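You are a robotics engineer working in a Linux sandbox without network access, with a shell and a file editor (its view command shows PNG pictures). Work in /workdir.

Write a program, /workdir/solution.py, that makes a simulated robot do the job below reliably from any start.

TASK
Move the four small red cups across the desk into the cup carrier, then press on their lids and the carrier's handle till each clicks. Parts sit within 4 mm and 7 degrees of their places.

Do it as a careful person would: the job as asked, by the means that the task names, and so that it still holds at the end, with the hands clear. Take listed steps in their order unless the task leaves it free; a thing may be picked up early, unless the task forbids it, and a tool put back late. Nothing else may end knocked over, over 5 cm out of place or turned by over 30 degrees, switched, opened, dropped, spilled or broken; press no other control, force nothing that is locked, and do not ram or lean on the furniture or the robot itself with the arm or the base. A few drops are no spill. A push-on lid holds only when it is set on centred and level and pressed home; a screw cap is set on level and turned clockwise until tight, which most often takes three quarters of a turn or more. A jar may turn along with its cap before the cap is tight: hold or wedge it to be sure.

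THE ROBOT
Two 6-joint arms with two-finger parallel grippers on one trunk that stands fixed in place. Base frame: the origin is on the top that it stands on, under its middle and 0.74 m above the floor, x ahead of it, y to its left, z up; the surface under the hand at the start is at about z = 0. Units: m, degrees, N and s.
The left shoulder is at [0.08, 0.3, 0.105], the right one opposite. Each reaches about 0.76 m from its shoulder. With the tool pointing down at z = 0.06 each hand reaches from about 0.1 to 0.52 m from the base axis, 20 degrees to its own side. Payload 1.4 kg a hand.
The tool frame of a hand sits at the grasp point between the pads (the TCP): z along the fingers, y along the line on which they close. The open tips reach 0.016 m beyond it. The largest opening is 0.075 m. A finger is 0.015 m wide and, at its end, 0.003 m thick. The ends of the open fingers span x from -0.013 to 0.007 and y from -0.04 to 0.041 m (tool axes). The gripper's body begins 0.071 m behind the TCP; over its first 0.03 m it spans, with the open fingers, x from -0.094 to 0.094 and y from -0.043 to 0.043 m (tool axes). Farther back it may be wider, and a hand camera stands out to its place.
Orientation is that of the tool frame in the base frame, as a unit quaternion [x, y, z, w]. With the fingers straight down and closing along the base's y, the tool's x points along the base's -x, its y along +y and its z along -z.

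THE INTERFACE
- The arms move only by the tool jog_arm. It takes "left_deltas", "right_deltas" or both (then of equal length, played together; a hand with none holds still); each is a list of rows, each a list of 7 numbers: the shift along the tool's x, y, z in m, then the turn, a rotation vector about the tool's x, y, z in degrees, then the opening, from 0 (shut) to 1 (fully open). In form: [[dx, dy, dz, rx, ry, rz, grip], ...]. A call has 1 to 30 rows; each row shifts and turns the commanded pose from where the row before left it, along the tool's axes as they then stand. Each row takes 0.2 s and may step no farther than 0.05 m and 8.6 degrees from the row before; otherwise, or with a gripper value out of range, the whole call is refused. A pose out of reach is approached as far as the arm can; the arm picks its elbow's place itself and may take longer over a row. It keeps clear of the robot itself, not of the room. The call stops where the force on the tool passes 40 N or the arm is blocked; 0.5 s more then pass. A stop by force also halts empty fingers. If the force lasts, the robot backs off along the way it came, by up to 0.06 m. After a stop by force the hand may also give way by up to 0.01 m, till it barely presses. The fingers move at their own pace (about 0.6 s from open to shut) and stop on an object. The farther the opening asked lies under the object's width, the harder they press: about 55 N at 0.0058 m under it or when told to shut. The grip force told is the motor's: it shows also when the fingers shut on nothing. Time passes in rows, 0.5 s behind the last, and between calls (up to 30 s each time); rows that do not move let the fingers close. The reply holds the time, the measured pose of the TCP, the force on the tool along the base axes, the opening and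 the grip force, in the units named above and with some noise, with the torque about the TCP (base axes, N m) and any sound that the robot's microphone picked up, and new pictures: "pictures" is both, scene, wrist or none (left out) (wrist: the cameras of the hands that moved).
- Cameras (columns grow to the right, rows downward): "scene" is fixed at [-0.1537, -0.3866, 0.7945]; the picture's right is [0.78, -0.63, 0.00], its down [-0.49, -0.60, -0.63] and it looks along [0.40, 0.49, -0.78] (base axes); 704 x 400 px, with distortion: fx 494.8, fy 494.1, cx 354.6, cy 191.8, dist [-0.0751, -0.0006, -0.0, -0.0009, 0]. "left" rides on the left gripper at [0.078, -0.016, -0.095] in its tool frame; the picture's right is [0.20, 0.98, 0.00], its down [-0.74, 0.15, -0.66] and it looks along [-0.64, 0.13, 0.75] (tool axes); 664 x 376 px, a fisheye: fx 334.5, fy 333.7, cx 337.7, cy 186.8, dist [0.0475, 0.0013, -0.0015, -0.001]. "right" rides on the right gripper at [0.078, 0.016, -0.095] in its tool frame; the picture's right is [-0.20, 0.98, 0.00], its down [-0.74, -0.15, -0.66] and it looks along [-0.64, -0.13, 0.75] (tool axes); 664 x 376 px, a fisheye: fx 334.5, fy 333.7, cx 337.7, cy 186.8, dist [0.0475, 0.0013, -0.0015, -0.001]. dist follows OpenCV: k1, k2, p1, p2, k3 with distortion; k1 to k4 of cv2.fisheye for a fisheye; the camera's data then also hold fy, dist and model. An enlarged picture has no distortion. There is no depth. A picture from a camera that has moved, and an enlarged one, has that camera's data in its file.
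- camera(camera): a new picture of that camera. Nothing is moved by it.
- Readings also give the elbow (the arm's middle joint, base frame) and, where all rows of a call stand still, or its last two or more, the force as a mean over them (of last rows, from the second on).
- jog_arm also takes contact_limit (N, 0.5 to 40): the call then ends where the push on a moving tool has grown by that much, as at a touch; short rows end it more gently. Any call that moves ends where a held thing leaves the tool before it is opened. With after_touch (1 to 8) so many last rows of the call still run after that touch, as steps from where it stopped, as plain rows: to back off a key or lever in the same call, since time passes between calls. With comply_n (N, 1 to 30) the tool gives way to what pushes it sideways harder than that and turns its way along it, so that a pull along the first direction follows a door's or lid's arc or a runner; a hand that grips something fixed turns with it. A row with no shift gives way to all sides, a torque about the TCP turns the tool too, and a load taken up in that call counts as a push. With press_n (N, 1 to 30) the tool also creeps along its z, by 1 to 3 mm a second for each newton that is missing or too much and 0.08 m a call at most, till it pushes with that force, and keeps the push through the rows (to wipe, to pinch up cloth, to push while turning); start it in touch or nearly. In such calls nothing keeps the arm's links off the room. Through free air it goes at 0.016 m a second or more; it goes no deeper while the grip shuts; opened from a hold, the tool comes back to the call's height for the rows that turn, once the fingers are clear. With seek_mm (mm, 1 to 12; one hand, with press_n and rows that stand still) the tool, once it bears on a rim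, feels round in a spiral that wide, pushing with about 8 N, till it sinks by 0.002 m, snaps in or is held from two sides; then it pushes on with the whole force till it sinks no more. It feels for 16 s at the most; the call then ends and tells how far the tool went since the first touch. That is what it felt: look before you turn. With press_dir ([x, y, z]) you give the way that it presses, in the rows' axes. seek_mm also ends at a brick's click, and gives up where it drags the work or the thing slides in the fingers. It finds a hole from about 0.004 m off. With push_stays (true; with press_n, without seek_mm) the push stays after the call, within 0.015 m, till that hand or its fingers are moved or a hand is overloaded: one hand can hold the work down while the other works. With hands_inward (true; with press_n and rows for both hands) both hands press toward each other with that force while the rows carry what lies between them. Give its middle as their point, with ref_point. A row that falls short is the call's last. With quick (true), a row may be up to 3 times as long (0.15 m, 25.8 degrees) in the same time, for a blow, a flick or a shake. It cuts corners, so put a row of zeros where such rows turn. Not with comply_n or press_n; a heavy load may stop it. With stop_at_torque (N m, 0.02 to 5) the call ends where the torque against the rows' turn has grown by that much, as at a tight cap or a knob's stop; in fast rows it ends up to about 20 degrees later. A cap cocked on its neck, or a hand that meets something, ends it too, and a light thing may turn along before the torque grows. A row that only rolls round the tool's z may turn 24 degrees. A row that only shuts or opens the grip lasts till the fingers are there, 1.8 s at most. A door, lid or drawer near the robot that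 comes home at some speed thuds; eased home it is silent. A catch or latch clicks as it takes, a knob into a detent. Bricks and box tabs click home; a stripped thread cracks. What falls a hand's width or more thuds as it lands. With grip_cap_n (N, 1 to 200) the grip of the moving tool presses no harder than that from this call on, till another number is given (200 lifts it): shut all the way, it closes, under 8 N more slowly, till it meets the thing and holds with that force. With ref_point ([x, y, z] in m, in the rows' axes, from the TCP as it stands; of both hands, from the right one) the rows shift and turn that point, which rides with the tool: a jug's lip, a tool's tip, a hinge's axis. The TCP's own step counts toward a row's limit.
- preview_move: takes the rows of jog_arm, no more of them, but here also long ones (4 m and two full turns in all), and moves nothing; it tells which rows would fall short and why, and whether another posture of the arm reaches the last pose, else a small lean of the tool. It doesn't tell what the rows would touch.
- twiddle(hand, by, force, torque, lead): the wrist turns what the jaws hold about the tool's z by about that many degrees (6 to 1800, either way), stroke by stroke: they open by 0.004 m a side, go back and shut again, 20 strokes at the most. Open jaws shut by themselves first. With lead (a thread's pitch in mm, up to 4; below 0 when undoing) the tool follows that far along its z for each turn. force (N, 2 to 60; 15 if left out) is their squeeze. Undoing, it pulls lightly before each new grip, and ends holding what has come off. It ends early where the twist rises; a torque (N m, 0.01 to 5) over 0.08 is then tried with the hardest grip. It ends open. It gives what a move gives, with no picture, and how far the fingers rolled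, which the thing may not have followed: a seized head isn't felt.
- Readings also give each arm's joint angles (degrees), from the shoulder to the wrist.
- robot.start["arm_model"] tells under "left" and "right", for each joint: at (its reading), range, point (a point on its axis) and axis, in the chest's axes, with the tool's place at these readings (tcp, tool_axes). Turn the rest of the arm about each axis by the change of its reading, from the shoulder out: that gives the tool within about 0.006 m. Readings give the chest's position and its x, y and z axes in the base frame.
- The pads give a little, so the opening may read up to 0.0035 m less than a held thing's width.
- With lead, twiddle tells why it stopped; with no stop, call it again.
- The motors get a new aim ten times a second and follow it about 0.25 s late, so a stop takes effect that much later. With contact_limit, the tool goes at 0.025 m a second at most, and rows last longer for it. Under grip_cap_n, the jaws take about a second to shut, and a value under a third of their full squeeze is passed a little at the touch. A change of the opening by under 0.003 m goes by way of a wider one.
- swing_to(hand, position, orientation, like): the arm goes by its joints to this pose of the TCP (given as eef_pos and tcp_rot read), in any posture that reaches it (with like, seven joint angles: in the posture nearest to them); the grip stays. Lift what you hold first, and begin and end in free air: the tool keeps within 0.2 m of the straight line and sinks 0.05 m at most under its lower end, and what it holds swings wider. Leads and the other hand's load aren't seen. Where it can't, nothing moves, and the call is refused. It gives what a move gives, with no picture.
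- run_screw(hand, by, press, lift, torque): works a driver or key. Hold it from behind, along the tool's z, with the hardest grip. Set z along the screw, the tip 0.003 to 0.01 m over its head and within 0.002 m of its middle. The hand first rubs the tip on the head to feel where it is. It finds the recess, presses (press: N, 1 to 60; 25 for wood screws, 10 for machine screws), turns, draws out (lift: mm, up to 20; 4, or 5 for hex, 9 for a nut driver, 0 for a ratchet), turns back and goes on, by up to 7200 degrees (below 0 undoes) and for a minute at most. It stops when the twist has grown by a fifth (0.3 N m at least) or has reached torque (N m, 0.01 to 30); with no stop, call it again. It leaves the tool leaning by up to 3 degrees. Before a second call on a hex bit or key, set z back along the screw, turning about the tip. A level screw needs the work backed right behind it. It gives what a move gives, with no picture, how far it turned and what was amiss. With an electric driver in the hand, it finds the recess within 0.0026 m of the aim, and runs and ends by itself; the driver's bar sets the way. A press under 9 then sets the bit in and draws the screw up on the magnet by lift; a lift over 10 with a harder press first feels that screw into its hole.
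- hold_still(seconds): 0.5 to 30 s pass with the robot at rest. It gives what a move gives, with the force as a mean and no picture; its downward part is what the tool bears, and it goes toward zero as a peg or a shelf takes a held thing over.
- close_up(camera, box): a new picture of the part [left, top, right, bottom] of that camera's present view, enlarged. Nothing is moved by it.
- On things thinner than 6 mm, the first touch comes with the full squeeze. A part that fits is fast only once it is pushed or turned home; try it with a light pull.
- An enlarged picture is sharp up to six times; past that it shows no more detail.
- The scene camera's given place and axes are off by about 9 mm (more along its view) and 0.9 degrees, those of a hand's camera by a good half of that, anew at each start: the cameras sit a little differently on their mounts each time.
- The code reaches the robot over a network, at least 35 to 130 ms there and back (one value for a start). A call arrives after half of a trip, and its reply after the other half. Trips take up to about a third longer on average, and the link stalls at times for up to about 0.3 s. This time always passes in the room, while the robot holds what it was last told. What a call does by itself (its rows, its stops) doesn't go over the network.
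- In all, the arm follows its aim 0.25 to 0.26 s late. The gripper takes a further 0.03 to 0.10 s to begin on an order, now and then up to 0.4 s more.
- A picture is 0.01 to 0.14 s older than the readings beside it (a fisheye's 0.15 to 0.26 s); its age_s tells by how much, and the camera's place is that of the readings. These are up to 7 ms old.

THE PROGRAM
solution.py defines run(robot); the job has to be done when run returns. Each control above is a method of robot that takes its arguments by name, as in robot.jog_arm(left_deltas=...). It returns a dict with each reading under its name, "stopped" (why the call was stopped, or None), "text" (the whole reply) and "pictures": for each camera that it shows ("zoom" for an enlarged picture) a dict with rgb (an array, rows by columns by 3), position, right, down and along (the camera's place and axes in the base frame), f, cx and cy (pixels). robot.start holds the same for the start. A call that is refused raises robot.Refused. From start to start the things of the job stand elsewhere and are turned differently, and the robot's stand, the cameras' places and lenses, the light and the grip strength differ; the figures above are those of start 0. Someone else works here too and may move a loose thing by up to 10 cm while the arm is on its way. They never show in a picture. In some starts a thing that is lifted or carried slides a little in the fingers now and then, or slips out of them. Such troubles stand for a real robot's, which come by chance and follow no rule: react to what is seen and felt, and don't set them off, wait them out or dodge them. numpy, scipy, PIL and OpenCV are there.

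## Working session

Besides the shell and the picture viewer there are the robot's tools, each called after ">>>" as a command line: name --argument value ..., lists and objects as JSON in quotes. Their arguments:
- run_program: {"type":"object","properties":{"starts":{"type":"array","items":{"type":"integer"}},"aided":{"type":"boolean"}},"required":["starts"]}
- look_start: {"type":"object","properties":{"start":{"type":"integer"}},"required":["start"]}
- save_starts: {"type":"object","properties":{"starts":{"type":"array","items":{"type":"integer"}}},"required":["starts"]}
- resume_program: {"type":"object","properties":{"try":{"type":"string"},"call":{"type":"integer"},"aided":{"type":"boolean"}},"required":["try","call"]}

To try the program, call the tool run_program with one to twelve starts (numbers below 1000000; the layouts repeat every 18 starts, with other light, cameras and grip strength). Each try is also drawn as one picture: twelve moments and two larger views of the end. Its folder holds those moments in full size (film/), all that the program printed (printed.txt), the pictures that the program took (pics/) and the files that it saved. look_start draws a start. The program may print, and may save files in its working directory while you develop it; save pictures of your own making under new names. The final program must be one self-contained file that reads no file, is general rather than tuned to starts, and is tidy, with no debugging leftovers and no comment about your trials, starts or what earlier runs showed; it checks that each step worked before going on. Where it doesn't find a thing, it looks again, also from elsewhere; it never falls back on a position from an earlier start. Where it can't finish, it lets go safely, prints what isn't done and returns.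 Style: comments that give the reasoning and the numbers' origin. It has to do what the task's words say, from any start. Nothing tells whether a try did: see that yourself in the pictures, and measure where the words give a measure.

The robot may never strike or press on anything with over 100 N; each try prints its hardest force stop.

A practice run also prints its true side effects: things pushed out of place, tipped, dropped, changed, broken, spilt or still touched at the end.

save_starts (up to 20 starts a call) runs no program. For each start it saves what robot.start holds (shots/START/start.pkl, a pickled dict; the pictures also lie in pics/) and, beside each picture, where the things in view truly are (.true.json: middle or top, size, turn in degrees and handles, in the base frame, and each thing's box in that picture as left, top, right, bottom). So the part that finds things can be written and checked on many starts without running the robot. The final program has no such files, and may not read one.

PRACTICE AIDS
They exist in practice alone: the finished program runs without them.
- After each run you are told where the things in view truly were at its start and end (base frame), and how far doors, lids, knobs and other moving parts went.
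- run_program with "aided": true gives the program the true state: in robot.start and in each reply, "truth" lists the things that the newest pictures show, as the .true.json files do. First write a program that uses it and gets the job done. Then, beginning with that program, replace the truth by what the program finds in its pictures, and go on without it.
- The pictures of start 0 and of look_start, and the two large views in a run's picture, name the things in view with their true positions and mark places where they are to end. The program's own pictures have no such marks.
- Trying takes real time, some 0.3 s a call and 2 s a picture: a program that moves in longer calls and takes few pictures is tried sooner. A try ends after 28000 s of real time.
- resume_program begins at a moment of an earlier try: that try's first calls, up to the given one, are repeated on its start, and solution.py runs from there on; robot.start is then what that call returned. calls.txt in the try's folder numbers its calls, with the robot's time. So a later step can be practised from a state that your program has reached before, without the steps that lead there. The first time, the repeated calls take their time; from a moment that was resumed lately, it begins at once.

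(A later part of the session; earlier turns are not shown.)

```bash
cd /workdir/dev; cat src/40_arm.py
```

```text
# ----------------------------------------------------------------------------------------- arm

class Arm:
    """One arm with its hand and camera. Its poses are the readings, corrected by what the camera saw."""
    joints = [0, 1, 3, 4, 5, 6]                # the third joint of the readings does not move
    opening, shut = 0.075, 0.002               # the widest gap, and one that no part leaves
    folded = 159 * DEG                         # the elbow's limit in a move; plans keep some degrees in hand
    reversal = np.array([0.5, 1.5, 1.0, 0.6, 0.4, 0.2])      # how much a joint's turning back is shunned
    # Half the gears' play, measured against the camera. Gravity takes it up in the joints that it loads.
    backlash = np.array([0.15, 0.03, 0.02, 0.03, 0.1, 0.06]) * DEG

    def __init__(self, robot, side):
        self.robot, self.side = robot, side
        model, chest = robot.start['arm_model'][side], np.array(robot.start['chest position'])
        self.zero, self.limits = (np.radians(np.array(model[key])[self.joints]) for key in ('at', 'range'))
        self.pivots = np.array(model['point'])[self.joints] + chest
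        self.axes = unit(np.array(model['axis'])[self.joints])
        self.tool = Pose(model['tcp'] + chest, Rotation.from_matrix(np.array(model['tool_axes']).T).as_matrix())
        self.base = self.pivots[0] * (1, 1, 0)
        self.lead = np.zeros(6)                # command less reading, for each joint
        self.friction = np.ones(6)             # as a multiple of the usual; learnt from the moves
        self.bend = np.zeros(6)                # truth less reading, for each joint
        self.offset = np.zeros(3)              # truth less reading, for the arm's foot
        self.play = np.zeros(6)                # link less motor, for each joint
        self.went = np.zeros(6)                # by how much each joint turned in the last call
        self.grip, self.load, self.held, self.clicks = 1.0, None, None, 0
        self.awake = False                     # whether it has looked round and is calibrated
        self.read(robot.start)
        self.mount = self.given_mount = self.reading.inverse() @ camera_pose(robot.start['pictures'][side])

    # Kinematics.

    def chain(self, angles):
        """The tool's pose at these joint angles, and its Jacobian."""
        frame, axes, pivots = Pose(), [], []
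        for axis, pivot, angle in zip(self.axes, self.pivots, angles - self.zero):
            axes.append(frame.R @ axis)
            pivots.append(frame(pivot))
            rotation = turn(axis * angle)
            frame = frame @ Pose(pivot - rotation @ pivot, rotation)
        tool = frame @ self.tool
        return tool, np.vstack([np.cross(axes, tool.p - pivots).T, np.transpose(axes)])

    def solve(self, pose, angles=None, margin=2.5 * DEG, fold=150 * DEG):
        """Joint angles that bring the tool to this pose with the elbow bent by fold at the most, or None."""
        angles = self.zero if angles is None else angles
        for _ in range(25):
            tool, jacobian = self.chain(angles)
            tool = self.corrected(tool, jacobian)
            error = pose.less(tool)
            if length(error) < 3e-5:
                within = (angles > self.limits[:, 0] + margin) & (angles < self.limits[:, 1] - margin)
                return angles if within.all() and 40 * DEG < angles[2] < fold else None
            step = np.linalg.solve(jacobian.T @ jacobian + 1e-5 * np.eye(6), jacobian.T @ error)
            angles = angles + step / max(1, np.abs(step).max() / 0.4)
        return None

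    def corrected(self, tool, jacobian, way=1):
        shift, rotation = (jacobian @ self.bend).reshape(2, 3)
        return tool.moved(way * (shift + self.offset), way * rotation)

    def bearing(self, point):
        return heading(point - self.base)

    def reachable(self, pose, angles=None, **limits):
        """The pose, leaning outward (about the load's foot) as far as the wrist's limit asks, and its angles."""
        axis, pivot = turn(self.bearing(pose.p) * Z) @ -Y, pose(self.held.p) if self.load else pose.p
        for lean in np.arange(0, 45, 1.5) * DEG:
            leaning = Pose(pivot, turn(lean * axis)) @ pose.moved(-pivot)
            solution = self.solve(leaning, angles, **limits)
            if solution is not None:
                return leaning, solution
        raise Setback(f'the {self.side} hand cannot reach {pose.p.round(3)}')

    def between(self, a, b, share):
        """A pose on the straight line; the hand turns with the arm, so that the wrist stays in range."""
        p = a.p + share * (b.p - a.p)
        first, last = (turn(-self.bearing(end.p) * Z) @ end.R for end in (a, b))
        return Pose(p, turn(self.bearing(p) * Z) @ turn(share * turn_vector(last @ first.T)) @ first)

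    # Readings and pictures.

    def read(self, reply):
        def value(name):
            return np.array(reply[f'{self.side}_{name}'], float)
        self.reading = Pose(value('eef_pos'), Rotation.from_quat(value('tcp_rot')).as_matrix())
        self.angles = np.radians(value('joint angles')[self.joints])
        self.gap, self.force = float(value('finger_gap')), value('contact_force')
        self.jacobian = self.chain(self.angles)[1]
        self.clicks += any(sound in str(reply.get('heard')) for sound in ('click', 'snap'))
        return reply

    @property
    def pose(self):
        return self.corrected(self.reading.moved(*(self.jacobian @ self.play).reshape(2, 3)), self.jacobian)

    @property
    def touching(self):
        """Whether the hand bears on something below it; in free air the friction reads as 6 N at the most."""
        return self.force[2] > 8

    def snapshot(self):
        picture = self.robot.camera(camera=self.side)['pictures'][self.side]
        self.reading = camera_pose(picture) @ self.given_mount.inverse()
        return picture, self.reading.moved(*(self.jacobian @ self.play).reshape(2, 3)), self.jacobian, self.gap

    def view(self, snapshot=None, loaded=True):
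        """What the hand's camera sees, with the hand itself and its load masked."""
        picture, reading, jacobian, gap = snapshot or self.snapshot()
        tool = self.corrected(reading, jacobian)
        view = View(picture, tool @ self.mount)
        for side in (-1, 1):
            corners = np.array(Fingers(gap).corners(side))
            for section in range(corners.shape[1] - 1):
                view.hide(tool(corners[:, section:section + 2].reshape(-1, 3)))
        view.hide(tool(grid((-0.094, -0.04, 0.007), np.linspace(-0.07, 0.07, 5), (-0.08, -0.069))))
        if self.load and loaded:
            view.hide(view.outline(Squeezed(self.load, gap), tool @ self.held)[0])
        elif self.load is HANDLE:
            # Its loop stands out in front of the fingers, and tells best how far it has slid.
            view.hide(tool(grid((0.012, 0.04), (0, 0.0035), (-0.05, -0.01))), 12, hidden=0)
        return view

    def calibrate(self, snapshots):
        """Finds how the camera really sits, from the open fingers in pictures with different backgrounds."""
        picture = dict(snapshots[0][0], rgb=np.max([snapshot[0]['rgb'] for snapshot in snapshots], 0))
        fingers = View(picture, self.mount).fit(Fingers(snapshots[0][3]), Pose(), [0.005] * 3 + [0.006] * 3, 0.013)
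        if fingers.support < 0.6:
            raise Setback(f'the {self.side} camera does not show its fingers')
        self.mount = fingers.inverse() @ self.mount

    def anchor(self, sightings, guess, known):
        """Finds the joints' errors from sightings of one thing that lies level on the mat; returns its pose.

        A sighting is a snapshot and the thing's pose in the camera's frame. The guess may be known to be right.
        """
        def level(x):
            return Pose((*(guess.p[:2] + x[9:11]), MAT), turn((heading(guess.R[:, 0]) + x[11]) * Z))

        def misfit(x):
            self.bend, self.offset = x[:6], x[6:9]
            misses = [(self.corrected(*snapshot[1:3]) @ self.mount @ pose).less(level(x))
                      for snapshot, pose in sightings]
            # Each term is divided by its likely error: a sighting is good to 2 mm and half a degree, and of
            # the hand's 2 to 6 degrees most are the wrist's. In the first pose the fingertips are off the least.
            tips = self.corrected(*self.chain(self.zero)).p - self.tool.p
            return np.r_[np.ravel(misses / np.repeat((0.002, 0.5 * DEG), 3)), tips / 0.005,
                         self.bend / np.repeat((0.7 * DEG, 2.5 * DEG), 3),
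                         known * x[9:] / (0.002, 0.002, 0.5 * DEG)]

        best = least_squares(misfit, np.zeros(12), x_scale=0.01, loss='soft_l1', f_scale=2).x
        self.bend, self.offset = best[:6], best[6:9]
        return level(best)

    # Moves.

    def slack(self, point):
        """How far friction lets each joint's reading trail its command; the shoulder's grows with the reach."""
        shoulder = max(2.5 * length((point - self.base)[:2]), 0.35)
        return np.array([0.25, shoulder, 0.75, 0.55, 0.45, 0.5]) * DEG * self.friction

    def jog(self, rows, **options):
        """Plays rows of shift and turn, which nothing should stop, and checks that the load is still there."""
        before, rows = self.reading, [[*map(float, row), self.grip] for row in rows]
        for first in range(0, len(rows), 30):
            reply = self.read(self.robot.jog_arm(**{f'{self.side}_deltas': rows[first:first + 30]}, **options))
            if self.load and self.gap < self.shut:
                name, self.load, self.lead = self.load.name, None, np.zeros(6)
                raise Setback(f'the {name} slipped out of the fingers')
            if reply['stopped'] or 'out of reach' in reply['text']:
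                self.lead = np.zeros(6)
                raise Setback(f'the {self.side} hand did not get where it was sent')
        self.went = np.linalg.solve(self.jacobian, self.reading.less(before))
        self.lead = self.lead - self.went
        self.play = np.clip(self.play - self.went, -self.backlash, self.backlash)

    def can_follow(self, poses):
        """Asks the robot whether it would go through these poses; it keeps well clear of its own body."""
        aims = [self.reading] + [self.corrected(pose, self.jacobian, -1) for pose in poses]
        steps = [a.inverse() @ b for a, b in zip(aims, aims[1:])]
        rows = [[*map(float, np.r_[step.p, turn_vector(step.R) / DEG]), self.grip] for step in steps]
        return 'fall short' not in self.robot.preview_move(**{f'{self.side}_deltas': rows})['text']

    def wait(self, rows, **options):
        self.jog([np.zeros(6)] * rows, **options)

    def move(self, *corners, step=0.03, touch=False):
        """Goes through these poses in straight lines, slowing at each.

        With touch the last pose may lie beyond a stop: the soft joints turn the rest of the way into
        a push of about 0.7 N a millimetre, which lasts till the next move.
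        """
        start, play, rows = self.pose, self.play, []
        command = self.reading.moved(*(self.jacobian @ self.lead).reshape(2, 3))
        lead = np.clip(self.lead, -self.slack(start.p), self.slack(start.p))
        # The model's angles differ a little from the read ones, so the path is taken from the model alone.
        solution = self.solve(start, self.angles, -5 * DEG, np.pi)
        angles = moved_to = self.angles if solution is None else solution
        for corner in corners:
            corner = self.reachable(corner, angles, fold=self.folded)[0]
            size = max(length(corner.p - start.p) / step, length(corner.less(start)[3:]) / (5 * DEG))
            count = int(np.ceil(1.3 * size + 0.5 * (size > 0.3) + 1e-6))
            for share in np.arange(1, count + 1) / count:
                share -= 0.5 * np.sin(2 * np.pi * share) / (2 * np.pi)
                pose, angles = self.reachable(self.between(start, corner, share), angles, fold=self.folded)
                # Each joint's command runs ahead by its slack, in the direction in which it goes.
                moving, way = np.abs(angles - moved_to) > 0.1 * DEG, np.sign(angles - moved_to)
                lead = np.where(moving, way * self.slack(pose.p), lead)
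                play = np.where(moving, -way * self.backlash, play)
                moved_to = np.where(moving, angles, moved_to)
                jacobian = self.chain(angles)[1]
                aim = self.corrected(pose, jacobian, -1).moved(*(jacobian @ (lead - play)).reshape(2, 3))
                # A row may step 0.05 m and 8.6 degrees at the most.
                parts = int(max(length(aim.p - command.p) / 0.048, length(aim.less(command)[3:]) / (8.3 * DEG))) + 1
                for left in range(parts, 0, -1):
                    change = command.inverse() @ aim
                    shift, rotation = change.p / left, turn_vector(change.R) / left
                    rows.append(np.r_[shift, rotation / DEG])
                    command = command @ Pose(shift, turn(rotation))
            start = corner
        self.jog(rows + [np.zeros(6)])
        self.play = play if len(corners) > 1 else self.play
        self.lead = lead + touch * np.linalg.solve(self.jacobian, start.less(self.pose))

    def nudge(self, error, jacobian):
        """One small step against an error that is scaled, like the Jacobian, by what is tolerated.

        A joint that turns back must first cross its dead band, which is known only roughly. So the step
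        uses as few joints as will do, prefers those that go on as they went, and falls a little short.
        """
        options = []
        for used in grid(*[(False, True)] * 6)[1:]:
            part, step = jacobian[:, used] * DEG, np.zeros(6)
            step[used] = np.linalg.solve(part.T @ part + 0.3 * np.eye(used.sum()), part.T @ error) * DEG
            cost = length(error - jacobian @ step) ** 2 + 0.15 * used.sum() + self.reversal @ (step * self.lead < 0)
            options.append((cost, step))
        step = min(options, key=lambda option: option[0])[1]
        way, slack, was = np.sign(step), self.slack(self.reading.p), self.lead
        back = way * was < 0
        ahead = np.where(back, slack - 0.12 * DEG, np.maximum(slack, way * was + 0.06 * DEG * (way * was > slack)))
        self.lead = np.where(way != 0, step + self.play + way * (ahead + self.backlash), was)
        row = (self.jacobian @ (self.lead - was)).reshape(2, 3) @ self.reading.R / 2
        self.jog([np.r_[row[0], row[1] / DEG]] * 2 + [np.zeros(6)] * 2)
        # A joint that has moved stands at the edge of its band, which tells how wide that is.
        went = way * self.went > 0.07 * DEG
        self.friction *= np.where(went, np.clip(way * self.lead / slack, 0.5, 1.8) ** 0.2, 1)
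        self.friction = np.clip(self.friction, 0.4, 1.5)
        self.lead = np.where(went, way * self.slack(self.reading.p), self.lead)

    def settle(self, pose, within, point=np.zeros(3)):
        """Goes to a pose nearby and makes up for what friction leaves at a point of the tool frame."""
        pose = self.reachable(pose, self.angles, fold=self.folded)[0]
        if length(pose(point) - self.pose(point)) > 0.006 or length(pose.less(self.pose)[3:]) > 2.5 * DEG:
            self.move(pose, step=0.01)
        # Height and turns matter less than the place over the desk.
        tolerance = np.array([within, within, 0.003, 1.4 * DEG, 1.4 * DEG, 2 * DEG])
        for _ in range(4):
            now, jacobian = self.pose, self.jacobian.copy()
            error = np.r_[pose(point) - now(point), pose.less(now)[3:]] / tolerance
            if length(error) < 1.4 or self.touching:
                break
            jacobian[:3] += np.cross(jacobian[3:].T, now.R @ point).T
            self.nudge(error, jacobian / tolerance[:, None])

    def fingers(self, gap, **options):
        self.grip = float(np.clip(gap / self.opening, 0, 1))
        self.wait(3, **options)

    def cloud(self, gap, loaded=True):
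        """Points on the hand, its camera and its load, in the tool frame, for keeping clear of things."""
        fingers = np.array([Fingers(gap).corners(side) for side in (-1, 1)])
        # The points on the fingers' faces lie under 0.015 m apart, or the thin handle would fit between them.
        faces = np.linspace(fingers[:, :2], fingers[:, 2:], 8)
        # Each finger's foot is a plate that goes on as wide for 0.02 m; a bar carries the camera.
        points = [faces.reshape(-1, 3), faces[..., -1, :].reshape(-1, 3) - 0.02 * Z,
                  grid(np.linspace(-0.094, 0.006, 6), np.linspace(-0.045, 0.045, 5), (-0.06,)),
                  self.mount.p + grid((-0.04, -0.01, 0.018), (-0.012, 0.012), (-0.005, 0.011)),
                  np.linspace((0, 0, -0.115), self.mount.p - 0.02 * Z, 7)]
        # The wrist is a round body whose axis runs 0.044 m behind the fingers.
        points.append(hoops((0.035, -0.08), (0.035, -0.13), (0.035, -0.18)) - 0.044 * X)
        return np.vstack(points + [self.held(self.load.hull)] if self.load and loaded else points)
```

```bash
cd /workdir/dev; cat src/60_job.py | head -300
```

```text
# ----------------------------------------------------------------------------------------- job

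class Job:
    high = 0.18                                # the fingertips pass over the handle, the tallest thing
    patience = 20                              # setbacks before the job is given up
    tries = 4                                  # misses at a seat before the part is grasped anew

    def __init__(self, robot):
        self.robot, self.desk = robot, Desk()
        self.left, self.right = Arm(robot, 'left'), Arm(robot, 'right')
        self.arm = self.left                   # the arm at work; the other one waits at its side
        self.origin, self.seat = None, None    # where its load comes from, and where it is to go
        self.misses = 0                        # how often that load has not gone in
        self.visits = []                       # which arm went for a thing, and where

    # Looking about.

    def lookout(self, bearing, aside=0, radius=0.18):
        """A high pose from where the camera sees outward; the bearing counts toward the other arm."""
        way = -DEG if self.arm is self.left else DEG
        p = self.arm.base + radius * turn(bearing * way * Z) @ X + self.high * Z
        return Pose(p, pointing((bearing + aside) * way, 10 * DEG))

    def go(self, goal):
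        self.arm.move(*self.desk.route(self.arm, goal))

    def park(self):
        self.go(self.lookout(-25, radius=0.22))

    def use(self, arm):
        """Makes this the arm at work."""
        if arm is not self.arm:
            self.park()
            self.arm = arm
        if not arm.awake:
            self.wake()

    def wake(self):
        """Looks round, and calibrates the camera by its fingers and the joints by the carrier."""
        arm, desk, snapshots, sightings = self.arm, self.desk, [], []
        for bearing in (-20, 10, 40) if arm is self.left else (-10, 20, 50):
            self.go(self.lookout(bearing))
            arm.wait(1)
            snapshots.append(arm.snapshot())
        arm.calibrate(snapshots)
        seen = place = self.find_carrier()
        # Sightings from far and near, and with the hand turned, tell the joints' errors apart.
        snapshots.insert(0, arm.snapshot())
        for aside in (-35, 35):
            self.go(self.vantage(seen(desk.carrier.height * Z), self.high, aside))
            snapshots.append(arm.snapshot())
        # The arms' readings differ by a centimetre or two; much more means that the carrier was moved.
        known = desk.at is not None and length((seen.p - desk.at.p)[:2]) < 0.04
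        for snapshot in snapshots[:1] + snapshots[:0:-1]:
            view = arm.view(snapshot)
            found = view.fit(desk.carrier, place, (0.01, 0.01, 0.01, 0.03, 0.03, 0.04), 0.022)
            if found.support > desk.carrier.support and found.seen > 0.3:
                sightings.append((snapshot, view.pose.inverse() @ found))
                place = arm.anchor(sightings, desk.at if known else seen, known)
        if not sightings:
            raise Setback('the carrier is not where it was')
        desk.at = place
        desk.home = desk.at.p if desk.home is None else desk.home
        for snapshot in snapshots[1:]:
            desk.note_all(arm.view(snapshot))
        arm.awake = True

    def find_carrier(self):
        """The carrier's pose as seen from here, or else from one lookout after another."""
        desk = self.desk
        yaws = np.arange(-45, 45, 6) * DEG + (heading(desk.at.R[:, 0]) if desk.at else 0)
        for place in (None, (20,), (45,), (65,), (40, 0, 0.26), (10, 0, 0.26)):
            if place:
                self.go(self.lookout(*place))
            view = self.arm.view()
            # A wrist that is off by 4 degrees makes it seem 0.018 m higher or lower.
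            for rise in (0, -0.018, 0.018):
                for pose in view.find(desk.carrier, (0.1, 0.52, -0.2, 0.42), MAT + rise, yaws):
                    # The plate looks the same every quarter turn; only the slot tells which way it lies.
                    slot = grid((-0.0055, 0.0055), (0,), (desk.carrier.height,))
                    quarters = [pose, pose @ Pose(R=turn(np.pi / 2 * Z))][:1 if desk.at else 2]
                    return max(quarters, key=lambda quarter: view.cues_at(quarter(slot))[:, DARK].sum())
        raise Failed('the carrier was not found')

    def track(self, view, search):
        """Measures the carrier anew; tells whether it was about where it had been."""
        desk = self.desk
        seen = view.fit(desk.carrier, desk.at, (0.006, 0.006, 0.005, 0.012, 0.012, 0.025), search)
        if seen.support > 0.45:
            desk.at = seen
        return seen.support > 0.45

    def survey(self):
        """Lifts both hands over everything, parks the right one, and finds the things of the job."""
        for arm in (self.left, self.right):
            arm.move(arm.pose.moved((self.high - arm.pose.p[2]) * Z - 0.02 * X))
        self.arm = self.right
        self.use(self.left)
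        self.glance()
        # The tall things must be known before a hand goes low.
        self.look_for(CUP)
        self.look_for(HANDLE)

    def glance(self):
        """Adds what the fixed camera shows; the carrier in its picture tells how far off it sits."""
        desk, picture = self.desk, self.robot.start['pictures']['scene']
        corners = View(picture, camera_pose(picture)).pixels(grid(desk.area[:2], desk.area[2:], (0, 0.1)))
        size = picture['rgb'].shape[1::-1]
        box = np.r_[np.clip(corners.min(0), 0, size), np.clip(corners.max(0), 0, size)]
        picture = self.robot.close_up(camera='scene', box=[int(side) for side in box])['pictures']['zoom']
        view = View(picture, camera_pose(picture))
        seen = view.fit(desk.carrier, desk.at, (0.02, 0.02, 0.015, 0.012, 0.012, 0.02), 0.045)
        if seen.support > 0.55:
            view.pose = desk.at @ seen.inverse() @ view.pose
            desk.note_all(view, trusted=False)

    def look_for(self, shape):
        """Looks from one place after another, until a loose thing is known for each of the shape's seats."""
        left, right, desk = self.left, self.right, self.desk
        # The last ones look across, at what stands close to the arm's foot or in the hand's shadow.
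        places = [(left, 40), (left, 0), (left, 70), (left, -35), (right, 50), (right, 15), (right, 80),
                  (left, -30, 80, 0.25), (left, 30, -80, 0.25), (left, 35, 70, 0.3)]
        for arm, *place in places:
            if not desk.lacks(shape):
                return
            self.use(arm)
            self.go(self.lookout(*place))
            desk.note_all(arm.view())
            if desk.lacks(shape):
                self.glance()
        if not desk.loose[shape]:
            raise Failed(f'no loose {shape.name} was found')

    def vantage(self, point, height, aside=0):
        """A pose at this height from where the point shows in the free part of the picture."""
        arm, poses = self.arm, []
        yaw = arm.bearing(point) + aside * DEG
        # The hand backs off from the point, but the arm folds no closer than 0.17 m; there it leans less instead.
        places = point * (1, 1, 0) + height * Z - np.outer(np.arange(0, 0.2, 0.008), turn(yaw * Z) @ X)
        places = [place for place in places if length((place - arm.base)[:2]) > 0.17] or places[:1]
        for place, pitch in [(place, 10) for place in places] + [(places[-1], 5), (places[-1], 0)]:
            with suppress(Setback):
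                poses.append(arm.reachable(Pose(place, pointing(yaw, pitch * DEG)))[0])
                # The picture begins 9 degrees off the tool's z axis, and the fingers begin at 35.
                if swing(Z, unit((poses[-1].inverse()(point) - arm.mount.p) * (1, 0, 1)))[1] < -24 * DEG:
                    break
        if not poses:
            raise Setback(f'the {arm.side} hand cannot look at {point.round(3)}')
        return poses[-1]

    def look_at(self, point, height, aside=0):
        """The view of a point from this height, or from as much higher as keeps the hand 0.015 m clear."""
        for level in np.arange(height, max(height, self.high) + 0.01, 0.015):
            pose = self.vantage(point, level, aside)
            if self.desk.clearance(pose(self.arm.cloud(self.arm.gap))) > 0.015:
                break
        self.go(pose)
        return self.arm.view()

    def sits(self, view, seat):
        """Whether the view shows the seat's part at its place, to within the task's 4 mm and 7 degrees."""
        place = self.desk.at @ Pose(seat.place)
        seen = view.fit(seat.shape, place, [0.003] * 3 + [0.06] * 3, 0.004)
        # A bare rim has nearly a lid's outline, but not its colour.
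        return (seen.support > 0.45 and length(seen.p - place.p) < 0.004 and length(seen.less(place)[3:]) < 7 * DEG
                and (seat.shape is not LID or view.coloured(LID, seen)))

    def review(self):
        """Looks down on the carrier, and corrects the list of what sits in it or has fallen on it."""
        desk, seats = self.desk, self.desk.carrier.seats
        height = self.high + 0.03 + 0.02 * (self.arm.load is HANDLE)
        view = self.look_at(desk.at(0.065 * Z), height)
        if not self.track(view, 0.014):
            desk.at = self.find_carrier()
            view = self.look_at(desk.at(0.065 * Z), height)
            self.track(view, 0.014)
        if self.arm.load:
            return
        # A part that had been seated counts as gone only if it fails to show from other sides too.
        shown = {seat for seat in seats if self.sits(view, seat)}
        for aside in (-35, 35):
            # Under a lid a cup hardly shows.
            shown |= {cup for cup, lid in zip(seats[:4], seats[4:]) if lid in shown}
            if doubtful := [seat for seat in seats if seat.filled and seat not in shown]:
                view = self.look_at(desk.at(0.065 * Z), height, aside)
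                self.track(view, 0.014)
                shown |= {seat for seat in doubtful if self.sits(view, seat)}
        # Only a click fills a seat for a lid or the handle.
        for seat in seats[4:]:
            seat.filled &= seat in shown
        plate, fallen = around(desk.at.p, desk.carrier.radius), []
        if desk.carrier.empty(LID) and not desk.carrier.empty(CUP):
            fallen = desk.note(view, LID, plate, desk.at.p[2] + CUP.height)
        # A cup needs no click, and may be hidden by a lid that has fallen on it.
        for seat in seats[:4]:
            seat.filled = seat in shown or bool(fallen)
        desk.note_all(view)
        if desk.lacks(CUP):
            desk.note(view, CUP, plate, desk.at.p[2] + desk.carrier.height)

    # Taking.

    def choose(self, shape):
        """Which arm takes which loose thing to which seat."""
        desk, seats, options = self.desk, self.desk.carrier.empty(shape), []
        # The left arm reaches every seat. It fills the far holes first, so that it never reaches over a cup,
        # and leaves the lids near the right arm for last.
        away = self.left.base if shape is CUP else self.right.base
        far = max(seats, key=lambda seat: length(desk.at(seat.place) - away))
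        near = min(seats, key=lambda seat: length(desk.at(seat.place) - self.right.base))
        for thing in desk.loose[shape]:
            # Each visit in vain makes another thing or the other arm likelier; changing arms costs about as much.
            left, right = (next(desk.grasps(arm, thing, seat), [np.inf])[0] + 2 * (arm is self.right)
                           + 2 * sum(other is arm and length(place - thing.p) < 0.03 for other, place in self.visits)
                           for arm, seat in ((self.left, far), (self.right, near)))
            # What has fallen on the carrier goes first; then the right arm, which reaches only the near seats.
            haste = 50 * (thing.p[2] > desk.carrier.height)
            if right < left:
                options.append((right - haste - 10 - 10 * (left == np.inf), self.right, thing, near))
            elif left < np.inf:
                options.append((left - haste + 10 * length(thing.p - self.left.base), self.left, thing, far))
        if not options:
            desk.loose[shape] = []
            raise Setback(f'no {shape.name} is within reach')
        _, arm, thing, seat = min(options, key=lambda option: option[0])
        self.visits.append((arm, thing.p))
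        return arm, thing, seat

    def fetch(self, shape):
        """Chooses a loose thing, looks at it from close by, and picks it up."""
        desk = self.desk
        if not desk.loose[shape]:
            self.look_for(shape)
        arm, thing, self.seat = self.choose(shape)
        self.use(arm)
        view = self.look_at(thing(shape.height / 2 * Z), max(thing.p[2], MAT) + shape.height + 0.06)
        desk.forget(shape, thing.p)
        found = desk.note(view, shape, around(thing.p, 0.03), thing.p[2])
        desk.note_all(view)
        if not found:
            desk.vacant.append(thing.p)
            raise Setback(f'a {shape.name} is not where it was')
        # From above, a lid that lies aslant looks much like a level one, so the fit begins from slants too.
        slants = LID.lean * np.array([0 * X, X, -X, Y, -Y]) if shape is LID else ()
        fits = [view.fit(LID, found[0].moved(0, slant), [0.005] * 3 + [0.1] * 3, 0.004) for slant in slants]
        thing = max(fits, key=lambda fit: fit.merit + 0.02 * (fit is fits[0]), default=found[0])
        for _, hold in desk.grasps(arm, thing, self.seat):
            if arm.can_follow(leeway(gripping_frame(shape, thing) @ hold)):
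                return self.take(shape, thing, hold)
        raise Setback(f"a {shape.name} is out of the {arm.side} hand's reach")

    def follow(self, shape, thing, search):
        """The thing's pose in a new picture, after a step down toward it that nothing should have hindered."""
        if self.arm.touching:
            raise Setback(f'the hand met something on its way down to a {shape.name}')
        now = self.arm.view().fit(shape, thing, (0.006, 0.006, 0.004, 0.04, 0.04, 0.04), search)
        if now.support < 0.55 * shape.support:
            self.desk.forget(shape, thing.p)
            raise Setback(f'a {shape.name} is not where it was')
        return now

    def take(self, shape, thing, hold):
        """Brings the open fingers down round the thing in steps, looking before each, and lifts it."""
        arm = self.arm
        over = shape.height + 0.019 - hold.p[2]                    # the rise that puts the tips at its top
        self.desk.tried.append(gripping_frame(shape, thing) @ hold)
        self.go((gripping_frame(shape, thing) @ hold).moved((over + 0.025) * Z))
        thing = self.follow(shape, thing, 0.014)
        arm.settle((gripping_frame(shape, thing) @ hold).moved((over + 0.005) * Z), 0.002)
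        thing = self.follow(shape, thing, 0.008)
        # The open fingers leave a lid or a rim 6 mm on either side; the hand is centred to under half of that.
        # The tips stay off the desk while the hand is centred: there they would stick.
        lift = 0.006 * Z * (shape is LID)
        for _ in range(2):
            arm.settle((gripping_frame(shape, thing) @ hold).moved(lift), 0.0014)
            thing = self.follow(shape, thing, 0.005)
            grasp = gripping_frame(shape, thing) @ hold
            if length((grasp.p + lift - arm.pose.p) * (1, 1, 0.5)) < 0.0026:
                break
        if shape is LID:
            arm.move(grasp.moved(-0.0045 * Z), step=0.006, touch=True)
        arm.held = arm.pose.inverse() @ gripping_frame(shape, thing)
        if shape is not HANDLE:                # a round thing's y axis is taken along the closing line
            arm.held.R = arm.held.R @ turn((heading(arm.held.R[1]) - np.pi / 2) * Z)
        self.origin = arm.pose @ arm.held
        # Under 8 N the fingers close slowly, and do not flick what the first of them meets.
        arm.fingers(0, grip_cap_n=CUP.squeeze)
        arm.fingers(0, grip_cap_n=shape.squeeze)
        self.desk.forget(shape, thing.p)
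        if not shape.gaps[0] < arm.gap < shape.gaps[1]:
            raise Setback(f'the fingers did not close on the {shape.name}')
        arm.load = shape
        arm.move(arm.pose.moved(0.028 * Z), step=0.012)
        # If it does not sit as it was meant to, it is set down again at once.
        meant, self.misses = arm.held, self.tries
        self.inspect()
        if shape is not HANDLE and length(arm.held.less(meant)[:5] / (0.008, 0.008, 0.008, 0.2, 0.2)) > 1:
            raise Setback(f'the {shape.name} slid in the fingers')
        self.misses = 0
```

```bash
cd /workdir/dev; cat src/60_job.py | tail -n +301
```

```text
    def inspect(self, sunk=0.0):
        """Measures how the load sits in the fingers; returns the view, with the load masked."""
        arm, shape = self.arm, self.arm.load
        snapshot = arm.snapshot()
        view, tool = arm.view(snapshot, loaded=False), arm.pose
        # Between flat pads it stays centred; it can slide along them and swing about the closing line.
        # A lid can also ride up one of them.
        spread = (0.003, 0.002, 0.003, 0.06 if shape is LID else 0.02, 0.06, 0.02)
        model = Squeezed(shape, arm.gap, sunk)
        seen = view.fit(model, tool @ arm.held, spread, 0.005, tool.R)
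        if seen.support < 0.65:
            guesses = [(tool @ Pose(R=turn(angle * DEG * Y)) @ arm.held).moved(slide * Z)
                       for angle, slide in grid(range(-30, 31, 6), (-0.016, 0, 0.016))]
            fits = [view.fit(model, guess, spread, 0.012, tool.R) for guess in (seen, *guesses)]
            seen = view.fit(model, max(fits, key=lambda fit: fit.merit), spread, 0, tool.R)
        if seen.support < 0.45 or shape is LID and abs(seen.R[:, 2] @ tool.R[:, 1]) > np.sin(8 * DEG):
            self.misses += 2
            raise Setback(f'the {shape.name} does not sit in the fingers as it should')
        arm.held = tool.inverse() @ seen
        return arm.view(snapshot)

    # Placing.

    def carry(self, rise):
        """The tool pose at which the load stands square over its seat, turned no more than needed."""
        arm = self.arm
        # Should the pictures mislead, later tries feel round the seat by about the width of its chamfer.
        aside = 0.0018 * turn(self.misses * np.pi / 2 * Z) @ X * (self.misses > 1)
        place, load = self.desk.at @ Pose(self.seat.place + aside + rise * Z), arm.pose @ arm.held
        if arm.load is HANDLE:
            axes = place.R @ turn(np.pi * Z * (place.R[:, 0] @ load.R[:, 0] < 0))
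        else:
            axes = turn(swing(load.R[:, 2], place.R[:, 2])) @ load.R
        return Pose(place.p, axes) @ arm.held.inverse()

    def offset(self):
        """Where the load's foot is, from its seat."""
        return self.desk.at.inverse()(self.arm.pose(self.arm.held.p)) - self.seat.place

    def approach(self):
        """Like carry at the seat, with the hand turned about a round load to where it has most room."""
        arm, place, level = self.arm, self.desk.at(self.seat.place), self.carry(0)
        options, cloud = [], arm.cloud(arm.gap + 0.012, loaded=False)
        for aside in () if arm.load is HANDLE else np.arange(-45, 46, 15):
            spin = turn((arm.bearing(place) + aside * DEG - heading(-level.R[:, 0])) * Z)
            tool = Pose(place + spin @ (level.p - place), spin @ level.R)
            if arm.solve(tool.moved((arm.load.entry + 0.008) * Z)) is not None:
                options.append((abs(aside) / 30 - 1000 * min(self.desk.clearance(tool(cloud), place), 0.012), tool))
        return min(options, key=lambda option: option[0])[1] if options else level

    def align(self):
        """Brings the load's foot down over its seat in stages, looking before each."""
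        arm, entry, stages = self.arm, self.arm.load.entry, self.arm.load.stages
        self.go(self.approach().moved((entry + stages[0]) * Z))
        for count in range(1, len(stages) + 4):
            # Lower down, the shadows in the cup would be taken for a lid's own edges.
            view = self.inspect() if arm.load is not LID or count == 1 else arm.view()
            if not self.track(view, 0.014 if count == 1 else 0.005):
                raise Setback('the carrier is not where it was')
            last = count >= len(stages) - 1
            aim = self.carry(entry + stages[min(count, len(stages) - 1)])
            miss = aim(arm.held.p) - arm.pose(arm.held.p)
            # The joints stick and slip by 0.3 degrees, or 1.3 mm: less than that cannot be made up for.
            if last and length(miss[:2]) < 0.0013 and abs(miss[2]) < 0.008:
                break
            arm.settle(aim, 0.0008 if last else 0.0014, arm.held.p)

    def astray(self):
        """Whether the load has been driven aside, as it is where it rides on the edge of its seat."""
        return length(self.offset()[:2]) > 0.005

    def enter(self):
        """Lowers the handle's tab into its slot, pushing with 10 N at the most; tells whether it went in."""
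        for depth in (0.006, 0.009, 0.012, 0.016, 0.017):
            self.arm.move(self.carry(HANDLE.entry - depth), step=0.005, touch=True)
            if self.astray() or self.offset()[2] < HANDLE.entry - 0.005:
                return not self.astray()
        return False

    def lower(self):
        """Lowers a cup into its hole, and on to just over the floor; tells whether it got there."""
        # A cup that is caught slides in the fingers at 3 N, which is lost in the friction: only the camera tells.
        for rise, step in ((CUP.entry - 0.009, 0.005), (0.003, 0.008)):
            self.arm.move(self.carry(rise), step=step)
            self.track(self.inspect(sunk=CUP.entry - rise), 0.004)
            if self.astray() or self.offset()[2] > rise + 0.007:
                return False
        return True

    def press(self):
        """Presses the load home, harder each time up to about 20 N; tells whether it clicked."""
        arm, clicks = self.arm, self.arm.clicks
        try:
            for depth in (0, 0.008, 0.016, 0.026):
                if arm.clicks == clicks and arm.force[2] < 25 and not self.astray():
                    arm.move(self.carry(-depth), step=0.012 if depth else 0.005, touch=True)
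            arm.move(arm.pose)                 # takes the push off, or the hand would lunge when it lets go
        except Setback:
            if arm.clicks == clicks:
                raise
        return arm.clicks > clicks

    def let_go(self, height):
        """Opens the fingers a little, rises to this height, and only there opens them wide."""
        arm = self.arm
        arm.load = None
        # A last step of only a few millimetres would not be made, so it is made at once.
        gap = arm.gap + 0.013 if arm.gap < 0.057 else arm.opening
        if arm.grip < 1:
            arm.fingers(gap)
        if arm.pose.p[2] < height - 0.01:
            arm.move(arm.pose.moved((height - arm.pose.p[2]) * Z), step=0.015)
        if arm.grip < 1:
            arm.fingers(arm.opening)

    def put(self):
        """Brings the load home, lets go of it, and checks that it stays."""
        shape, seat = self.arm.load, self.seat
        self.align()
        if not (self.lower() if shape is CUP else (shape is LID or self.enter()) and self.press()):
            self.misses += 1
            raise Setback(f'the {shape.name} did not go home')
        seat.filled = True
        self.let_go(self.desk.at(seat.place)[2] + shape.height + 0.04)
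        view = self.arm.view()
        if not (self.track(view, 0.006) and self.sits(view, seat)):
            raise Setback(f'the {shape.name} is not seen in its seat')

    def put_back(self):
        """Sets the load down where it was taken from."""
        arm, shape = self.arm, self.arm.load
        self.go((self.origin @ arm.held.inverse()).moved(0.035 * Z))
        with suppress(Setback):
            self.inspect()
        tool = self.origin @ arm.held.inverse()
        arm.settle(tool.moved(0.022 * Z), 0.001, arm.held.p)
        arm.move(tool.moved(-0.003 * Z), step=0.008, touch=True)
        arm.move(arm.pose)
        self.desk.loose[shape].append(self.origin)
        self.let_go(self.high)

    # The whole job.

    def recover(self):
        """Gets the hand clear after a setback, and finds out how things stand."""
        arm, desk = self.arm, self.desk
        arm.wait(4)                            # fingers that have lost their load shut meanwhile
        if arm.load:
            arm.move(arm.pose.moved(max(arm.load.entry + 0.03 - self.offset()[2], 0.02) * Z), step=0.012)
            # A new grasp may do better; the handle has only the one, and stands badly by itself.
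            if self.misses < self.tries or arm.load is HANDLE:
                return self.track(arm.view(), 0.014) or self.review()
            self.put_back()
        self.let_go(self.high)
        if arm.awake:
            desk.note_all(arm.view())
            self.review()
        for seat in desk.carrier.empty()[:1]:
            self.look_for(seat.shape)

    def work(self):
        """Fills the seats in the task's order, and looks them all over at the end."""
        carrier = self.desk.carrier
        while carrier.empty():
            if not self.arm.load:
                self.fetch(carrier.empty()[0].shape)
            self.put()
            if not carrier.empty():
                self.review()

    def persist(self):
        """Works on through setbacks; returns why it gave up, or None."""
        for setbacks in range(self.patience):
            try:
                if not self.left.awake:
                    self.survey()
                elif setbacks:
                    self.recover()
                return self.work()
            except Failed as failure:
                return failure
            except Exception as setback:       # a refused call or a fit that breaks down is a setback too
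                reason = setback
                print(f'Trying again: {setback}.')
        return reason

    def withdraw(self):
        """Leaves the hand empty and clear of the work."""
        for _ in range(3):
            try:
                if self.arm.load:
                    self.put_back()
                self.let_go(self.high)
                return self.park()
            except Exception as setback:
                print(f'While withdrawing: {setback}.')


def run(robot):
    job = Job(robot)
    reason = job.persist()
    job.withdraw()
    names = [seat.shape.name for seat in job.desk.carrier.empty()]
    if reason:
        print(f'Not done, since {reason}. Not in place: {", ".join(names) or "none known"}.')
    else:
        print('Done: the four cups are in the carrier, and their lids and the handle have clicked home.')
```

```bash
cd /workdir/dev; cat src/10_head.py src/20_shapes.py
```

```text
"""Puts four cups into a carrier, clicks their lids on, and clicks the carrier's handle in.

The joints are soft and the readings lie millimetres and degrees off the truth, so no place is
taken on trust: the hand's camera measures the held part and its seat in one picture, by fitting
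their known outlines to the picture's edges, and the hand moves by the difference.
Lengths are in metres, angles in radians unless they are said to be degrees.
"""
from contextlib import suppress

import cv2
import numpy as np
from scipy.optimize import least_squares
from scipy.spatial.transform import Rotation

X, Y, Z = np.eye(3)
DEG = np.pi / 180


class Setback(Exception):
    """Something is not as expected, so the step begins anew with a fresh look."""


class Failed(Exception):
    """The job cannot be finished; the text says why."""


# ------------------------------------------------------------------------------------ geometry

def length(v):
    return np.linalg.norm(v, axis=-1)


def unit(v):
    return v / (length(v)[..., None] + 1e-12)


def turn(vector):
    """Rotation matrix of a rotation vector."""
    return cv2.Rodrigues(np.asarray(vector, float))[0]


def turn_vector(matrix):
    return Rotation.from_matrix(matrix).as_rotvec()


def swing(a, b):
    """The shortest rotation, as a vector, that lays the unit vector a on b."""
    axis = np.cross(a, b)
    return unit(axis) * np.arctan2(length(axis), a @ b)


def heading(v):
    return np.arctan2(v[1], v[0])


def grid(*axes):
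    return np.stack(np.meshgrid(*axes, indexing='ij'), -1).reshape(-1, len(axes))


def pointing(yaw, pitch):
    """Tool axes with a level closing line and the fingers leaning by pitch toward yaw."""
    return turn(yaw * Z) @ turn((np.pi - pitch) * Y)


class Pose:
    """A place p with axes R (as columns). Calling it takes points from its frame to the outer one."""

    def __init__(self, p=(0, 0, 0), R=np.eye(3)):
        self.p, self.R = np.array(p, float), np.array(R, float)

    def __call__(self, points):
        return points @ self.R.T + self.p

    def __matmul__(self, other):
        return Pose(self(other.p), self.R @ other.R)

    def inverse(self):
        return Pose(-self.p @ self.R, self.R.T)

    def moved(self, shift, rotation=(0, 0, 0)):
        """Shifted, and turned about its own origin, both in the outer frame's axes."""
        return Pose(self.p + shift, turn(rotation) @ self.R)

    def less(self, other):
        """The shift and the rotation vector that take the other pose to this one."""
        return np.r_[self.p - other.p, turn_vector(self.R @ other.R.T)]


# -------------------------------------------------------------------------------------- shapes
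# Sizes of the kit's parts and of the fingers, measured in enlarged pictures. A part's origin is
# the middle of its foot. outline(eye) gives points on its visible edges, the outward normals there
# and the colour cue that falls off across each; solid(points) tells which points lie within it.
#   lean     how far off upright it may stand, as the spread of a fit
#   support  the share of its outline that must lie on edges for it to count as found
#   hull     points on its outside, for keeping it clear of things while it is carried
#   gaps     the least and the greatest finger gap at which it is held: its width, less the give
#   squeeze  the grip in N: light for the paper cup, firm for what is pressed home through the fingers
#   entry    how far its foot sinks from the edge of its seat until it is home
#   stages   the heights over that edge at which the camera measures it against its seat

DARK, RED, ORANGE, GREY, HIDDEN = range(5)
MAT = 0.010                # top of the mat; the bare desk is at 0


def edge(eye, points, tangents, outward, cue, bulge=0.0):
    """One stretch of outline; bulge is the radius to which the edge is rounded."""
    normals = unit(np.cross(tangents, points - eye))
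    normals *= np.copysign(1, (normals * outward).sum(-1))[:, None]
    return points + bulge * normals, normals, np.full(len(points), cue)


def ring(eye, centre, radius, cue, bulge=0.0, count=48, facing=1):
    angle = (np.arange(count) + 0.5) * 2 * np.pi / count
    out = np.c_[np.cos(angle), np.sin(angle), 0 * angle]
    return edge(eye, centre + radius * out, np.cross(Z, out), facing * out, cue, bulge)


def line(eye, a, b, outward, cue, step=0.004):
    count = max(2, round(length(np.subtract(b, a)) / step))
    share = (np.arange(count)[:, None] + 0.5) / count
    return edge(eye, a + share * np.subtract(b, a), np.subtract(b, a), outward, cue)


def hoops(*sizes):
    """Eight points on each of these circles (radius, z)."""
    return np.array([(r * np.cos(a), r * np.sin(a), z) for r, z in sizes for a in np.arange(8) * np.pi / 4])


def joined(stretches):
    return tuple(np.concatenate(column) for column in zip(*stretches))


def visible(shape, eye):
    """The shape's outline, less what the shape itself covers."""
    points, normals, cues = shape.outline(eye)
    steps = np.r_[0.0005:0.012:0.001, 0.012:0.13:0.003][:, None, None]
    beside, sight = points + 0.0002 * normals, unit(eye - points)
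    shown = ~shape.solid(beside + steps * sight).any(0)
    if shape.cue in (DARK, ORANGE):            # all of one colour: an edge also needs a free background
        shown &= ~shape.solid(beside - steps * sight).any(0)
    return points[shown], normals[shown], cues[shown]


class Cup:
    name, cue, radius, height = 'cup', RED, 0.0295, 0.076
    lean, support = 0.04, 0.6
    hull, gaps, squeeze = hoops((0.022, 0), (0.026, 0.038), (0.03, 0.076)), (0.042, 0.06), 6
    entry, stages = 0.0335, (0.025, 0.008, 0.004)
    rim, foot, flare = 0.02845, 0.02065, 0.1048      # middle of the rolled rim; wall r = foot + flare z

    def outline(self, eye):
        # The wall's two sides as seen from the eye are where its tangent planes touch the cone.
        cosine = np.clip((self.foot + self.flare * eye[2]) / max(length(eye[:2]), 1e-6), -1, 1)
        points, normals, cues = ring(eye, (self.height - 0.001) * Z, self.rim, GREY, 0.001, 64)
        # Between them the rim is seen against the wall, so there it is the red that ends.
        near = unit(points[:, :2]) @ unit(eye[:2]) > cosine + 0.1
        normals[near], cues[near] = -normals[near], RED
        # The red print begins 2.3 mm above the foot.
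        stretches = [(points, normals, cues), ring(eye, 0.0023 * Z, 0.0209, RED)]
        for angle in heading(eye) + np.array([-1, 1]) * np.arccos(cosine):
            out = turn(angle * Z) @ X
            ends = [(self.foot + self.flare * z) * out + z * Z for z in (0.006, 0.068)]
            stretches.append(line(eye, *ends, out, RED))
        return joined(stretches)

    def solid(self, points):
        z = points[..., 2]
        return length(points[..., :2]) < np.interp(z, (0, 0.074), (0.0204, 0.0281), 0, 0)


class Lid:
    name, cue, radius, height = 'lid', DARK, 0.031, 0.016
    lean, support = 0.15, 0.78                       # it may lie aslant on the mat's edge
    hull, gaps, squeeze = hoops((0.031, 0), (0.026, 0.016)), (0.046, 0.064), 30
    entry, stages = 0.006, (0.03, 0.01, 0.005)
    rings = ((0.0305, 0.0005, 0.0005), (0.0287, 0.0046, 0.002), (0.0237, 0.0139, 0.002))  # r, z, bulge

    def outline(self, eye):
        return joined([ring(eye, z * Z, r, DARK, bulge, 64) for r, z, bulge in self.rings])

    def solid(self, points):
        z = points[..., 2]
        radius = np.interp(z, (0, 0.005, 0.0066, 0.0145, 0.0158), (0.0308, 0.0305, 0.0275, 0.0254, 0.0237), 0, 0)
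        return length(points[..., :2]) < radius


class Handle:
    """A flat part in its x-z plane: a loop on a stem, which ends in the tab that clicks."""
    name, cue, radius, height = 'handle', ORANGE, 0.036, 0.118
    lean, support = 0.05, 0.7
    hull = np.vstack([grid((-0.012, 0.012), (0,), (0, 0.04)), grid((-0.036, 0.036), (0,), (0.08, 0.118))])
    gaps, squeeze = (0.0025, 0.012), 45
    entry, stages = 0.018, (0.075, 0.03, 0.008, 0.005)
    # Slabs with rounded corners: half width, half thickness, bottom, top, corner radius.
    tab, stem = (0.0079, 0.0024, 0, 0.0182, 0), (0.0118, 0.0035, 0.0182, 0.085, 0)
    loop, window = (0.0359, 0.0035, 0.081, 0.118, 0.008), (0.0265, 0.0035, 0.090, 0.109, 0.003)

    def __init__(self, free):
        self.slabs = [self.stem, self.loop] + [self.tab] * free       # the tab shows only out of a slot

    def outline(self, eye):
        stretches = []
        for slab in (*self.slabs, self.window):
            (width, half, low, top, corner), sign = slab, -1 if slab is self.window else 1
            middle, inner = (low + top) / 2 * Z, np.array([width - corner, 0, (top - low) / 2 - corner])
            for out, along in ((X, Z), (-X, Z), (Z, X), (-Z, X)):
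                side, reach = middle + out * (inner + corner), along * inner
                stretches += [line(eye, side - reach + half * face, side + reach + half * face, sign * out + face,
                                   ORANGE, 0.003) for face in (-Y, Y)]
            # Seen edge on, it ends where the line of sight grazes a corner.
            for quarter in grid((-1, 1), (0,), (-1, 1)) if sign > 0 else ():
                centre = middle + quarter * inner
                out = unit(np.cross(Y, centre - eye))
                out *= np.sign(out @ quarter)
                if (out * quarter >= 0).all():
                    point = centre + corner * out
                    stretches.append(line(eye, point - 0.8 * half * Y, point + 0.8 * half * Y, out, ORANGE, 0.0008))
        return joined(stretches)

    def solid(self, points):
        def within(width, half, low, top, corner):
            x = np.maximum(np.abs(points[..., 0]) - width + corner, 0)
            z = np.maximum(np.abs(points[..., 2] - (low + top) / 2) - (top - low) / 2 + corner, 0)
            return (np.abs(points[..., 1]) < half) & (np.hypot(x, z) <= corner)
        return np.any([within(*slab) for slab in self.slabs], 0) & ~within(*self.window)


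class Seat:
    """The place of a part's foot in the carrier's frame."""

    def __init__(self, shape, place):
        self.shape, self.place, self.filled = shape, place, False


class Carrier:
    """The top plate with four holes and the slot (along x), and the parts that sit in it so far."""
    name, cue, radius, height = 'carrier', GREY, 0.082, 0.037
    lean, support = 0.05, 0.6
    holes = grid((-0.0431, 0.0431), (-0.0431, 0.0431), (0.0035,))     # where the cups' feet rest
    hole_radius, corner, slot = 0.0243, 0.016, (0.008, 0.0025)

    def __init__(self):
        self.seats = ([Seat(CUP, hole) for hole in self.holes]
                      + [Seat(LID, hole + (CUP.height - LID.entry) * Z) for hole in self.holes]
                      + [Seat(HANDLE, (self.height - HANDLE.entry) * Z)])

    @property
    def parts(self):
        return [(seat.shape, seat.place) for seat in self.seats if seat.filled]

    def empty(self, shape=None):
        """The empty seats, for this shape or for any, in the task's order."""
        return [seat for seat in self.seats if not seat.filled and shape in (None, seat.shape)]

    def outline(self, eye):
        top, straight = self.height * Z, self.radius - self.corner
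        stretches = [ring(eye, hole * (1, 1, 0) + top, self.hole_radius, GREY, count=32, facing=-1)
                     for hole in self.holes]
        for out, along in ((X, Y), (-X, Y), (Y, X), (-Y, X)):
            middle = top + self.radius * out
            stretches.append(line(eye, middle - straight * along, middle + straight * along, out, GREY, 0.007))
            middle, reach = top + out * (*self.slot, 0), 0.8 * along * (*self.slot, 0)
            stretches.append(line(eye, middle - reach, middle + reach, out, DARK, 0.002))
        for shape, place in self.parts:
            points, normals, cues = visible(shape, eye - place)
            above = points[:, 2] + place[2] > self.height
            stretches.append((points[above] + place, normals[above], cues[above]))
        return joined(stretches)

    def solid(self, points):
        inside = np.zeros(points.shape[:-1], bool)
        for shape, place in self.parts:
            inside |= shape.solid(points - place)
        return inside


class Squeezed:
    """A held part: the fingers narrow a paper cup along its y axis, and the plate hides what has sunk in."""

    def __init__(self, shape, gap, sunk=0.0):
        self.shape = FREE_HANDLE if shape is HANDLE else shape
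        # A cup's rim measures 0.90 of its own width at a gap of 49 mm, and 0.94 at 52 mm.
        width = 0.28 + 12.7 * gap if shape is CUP else 1
        self.cue, self.height, self.scale, self.sunk = shape.cue, shape.height, np.array([1, width, 1]), sunk

    def outline(self, eye):
        points, normals, cues = self.shape.outline(eye / self.scale)
        above = points[:, 2] > self.sunk - 0.001
        return points[above] * self.scale, unit(normals[above] / self.scale), cues[above]

    def solid(self, points):
        return self.shape.solid(points / self.scale)


class Fingers:
    """Both fingers in the tool frame. Columns: z, x of the back edge, thickness."""
    cue, height, front = DARK, 0.0, 0.0065
    table = np.array([(16, -7.2, 2.4), (13, -9.6, 2.9), (8, -14.3, 3.8), (0, -20.7, 5.2), (-10, -27.3, 7),
                      (-20, -33.9, 11), (-30, -55, 21), (-43, -94, 28)]) / 1000

    def __init__(self, gap):
        self.gap = gap

    def corners(self, side):
        """The corners of one finger's cross sections: inner back, outer front, inner front, outer back."""
        z, back, thick = self.table.T
        inner, outer = side * self.gap / 2 + 0 * z, side * (self.gap / 2 + thick)
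        front = self.front + 0 * z
        return [np.c_[x, y, z] for x, y in ((back, inner), (front, outer), (front, inner), (back, outer))]

    def outline(self, eye):
        stretches = []
        for side in (-1, 1):
            inner, outer, front, _ = self.corners(side)
            stretches += [line(eye, inner[i], inner[i + 1], -side * Y - X, DARK, 0.003) for i in range(5)]
            stretches += [line(eye, outer[i], outer[i + 1], side * Y, DARK, 0.003) for i in range(4)]
            stretches.append(line(eye, front[0], outer[0], Z, DARK))
        return joined(stretches)

    def solid(self, points):
        return np.zeros(points.shape[:-1], bool)


CUP, LID, HANDLE, FREE_HANDLE = Cup(), Lid(), Handle(free=False), Handle(free=True)
```

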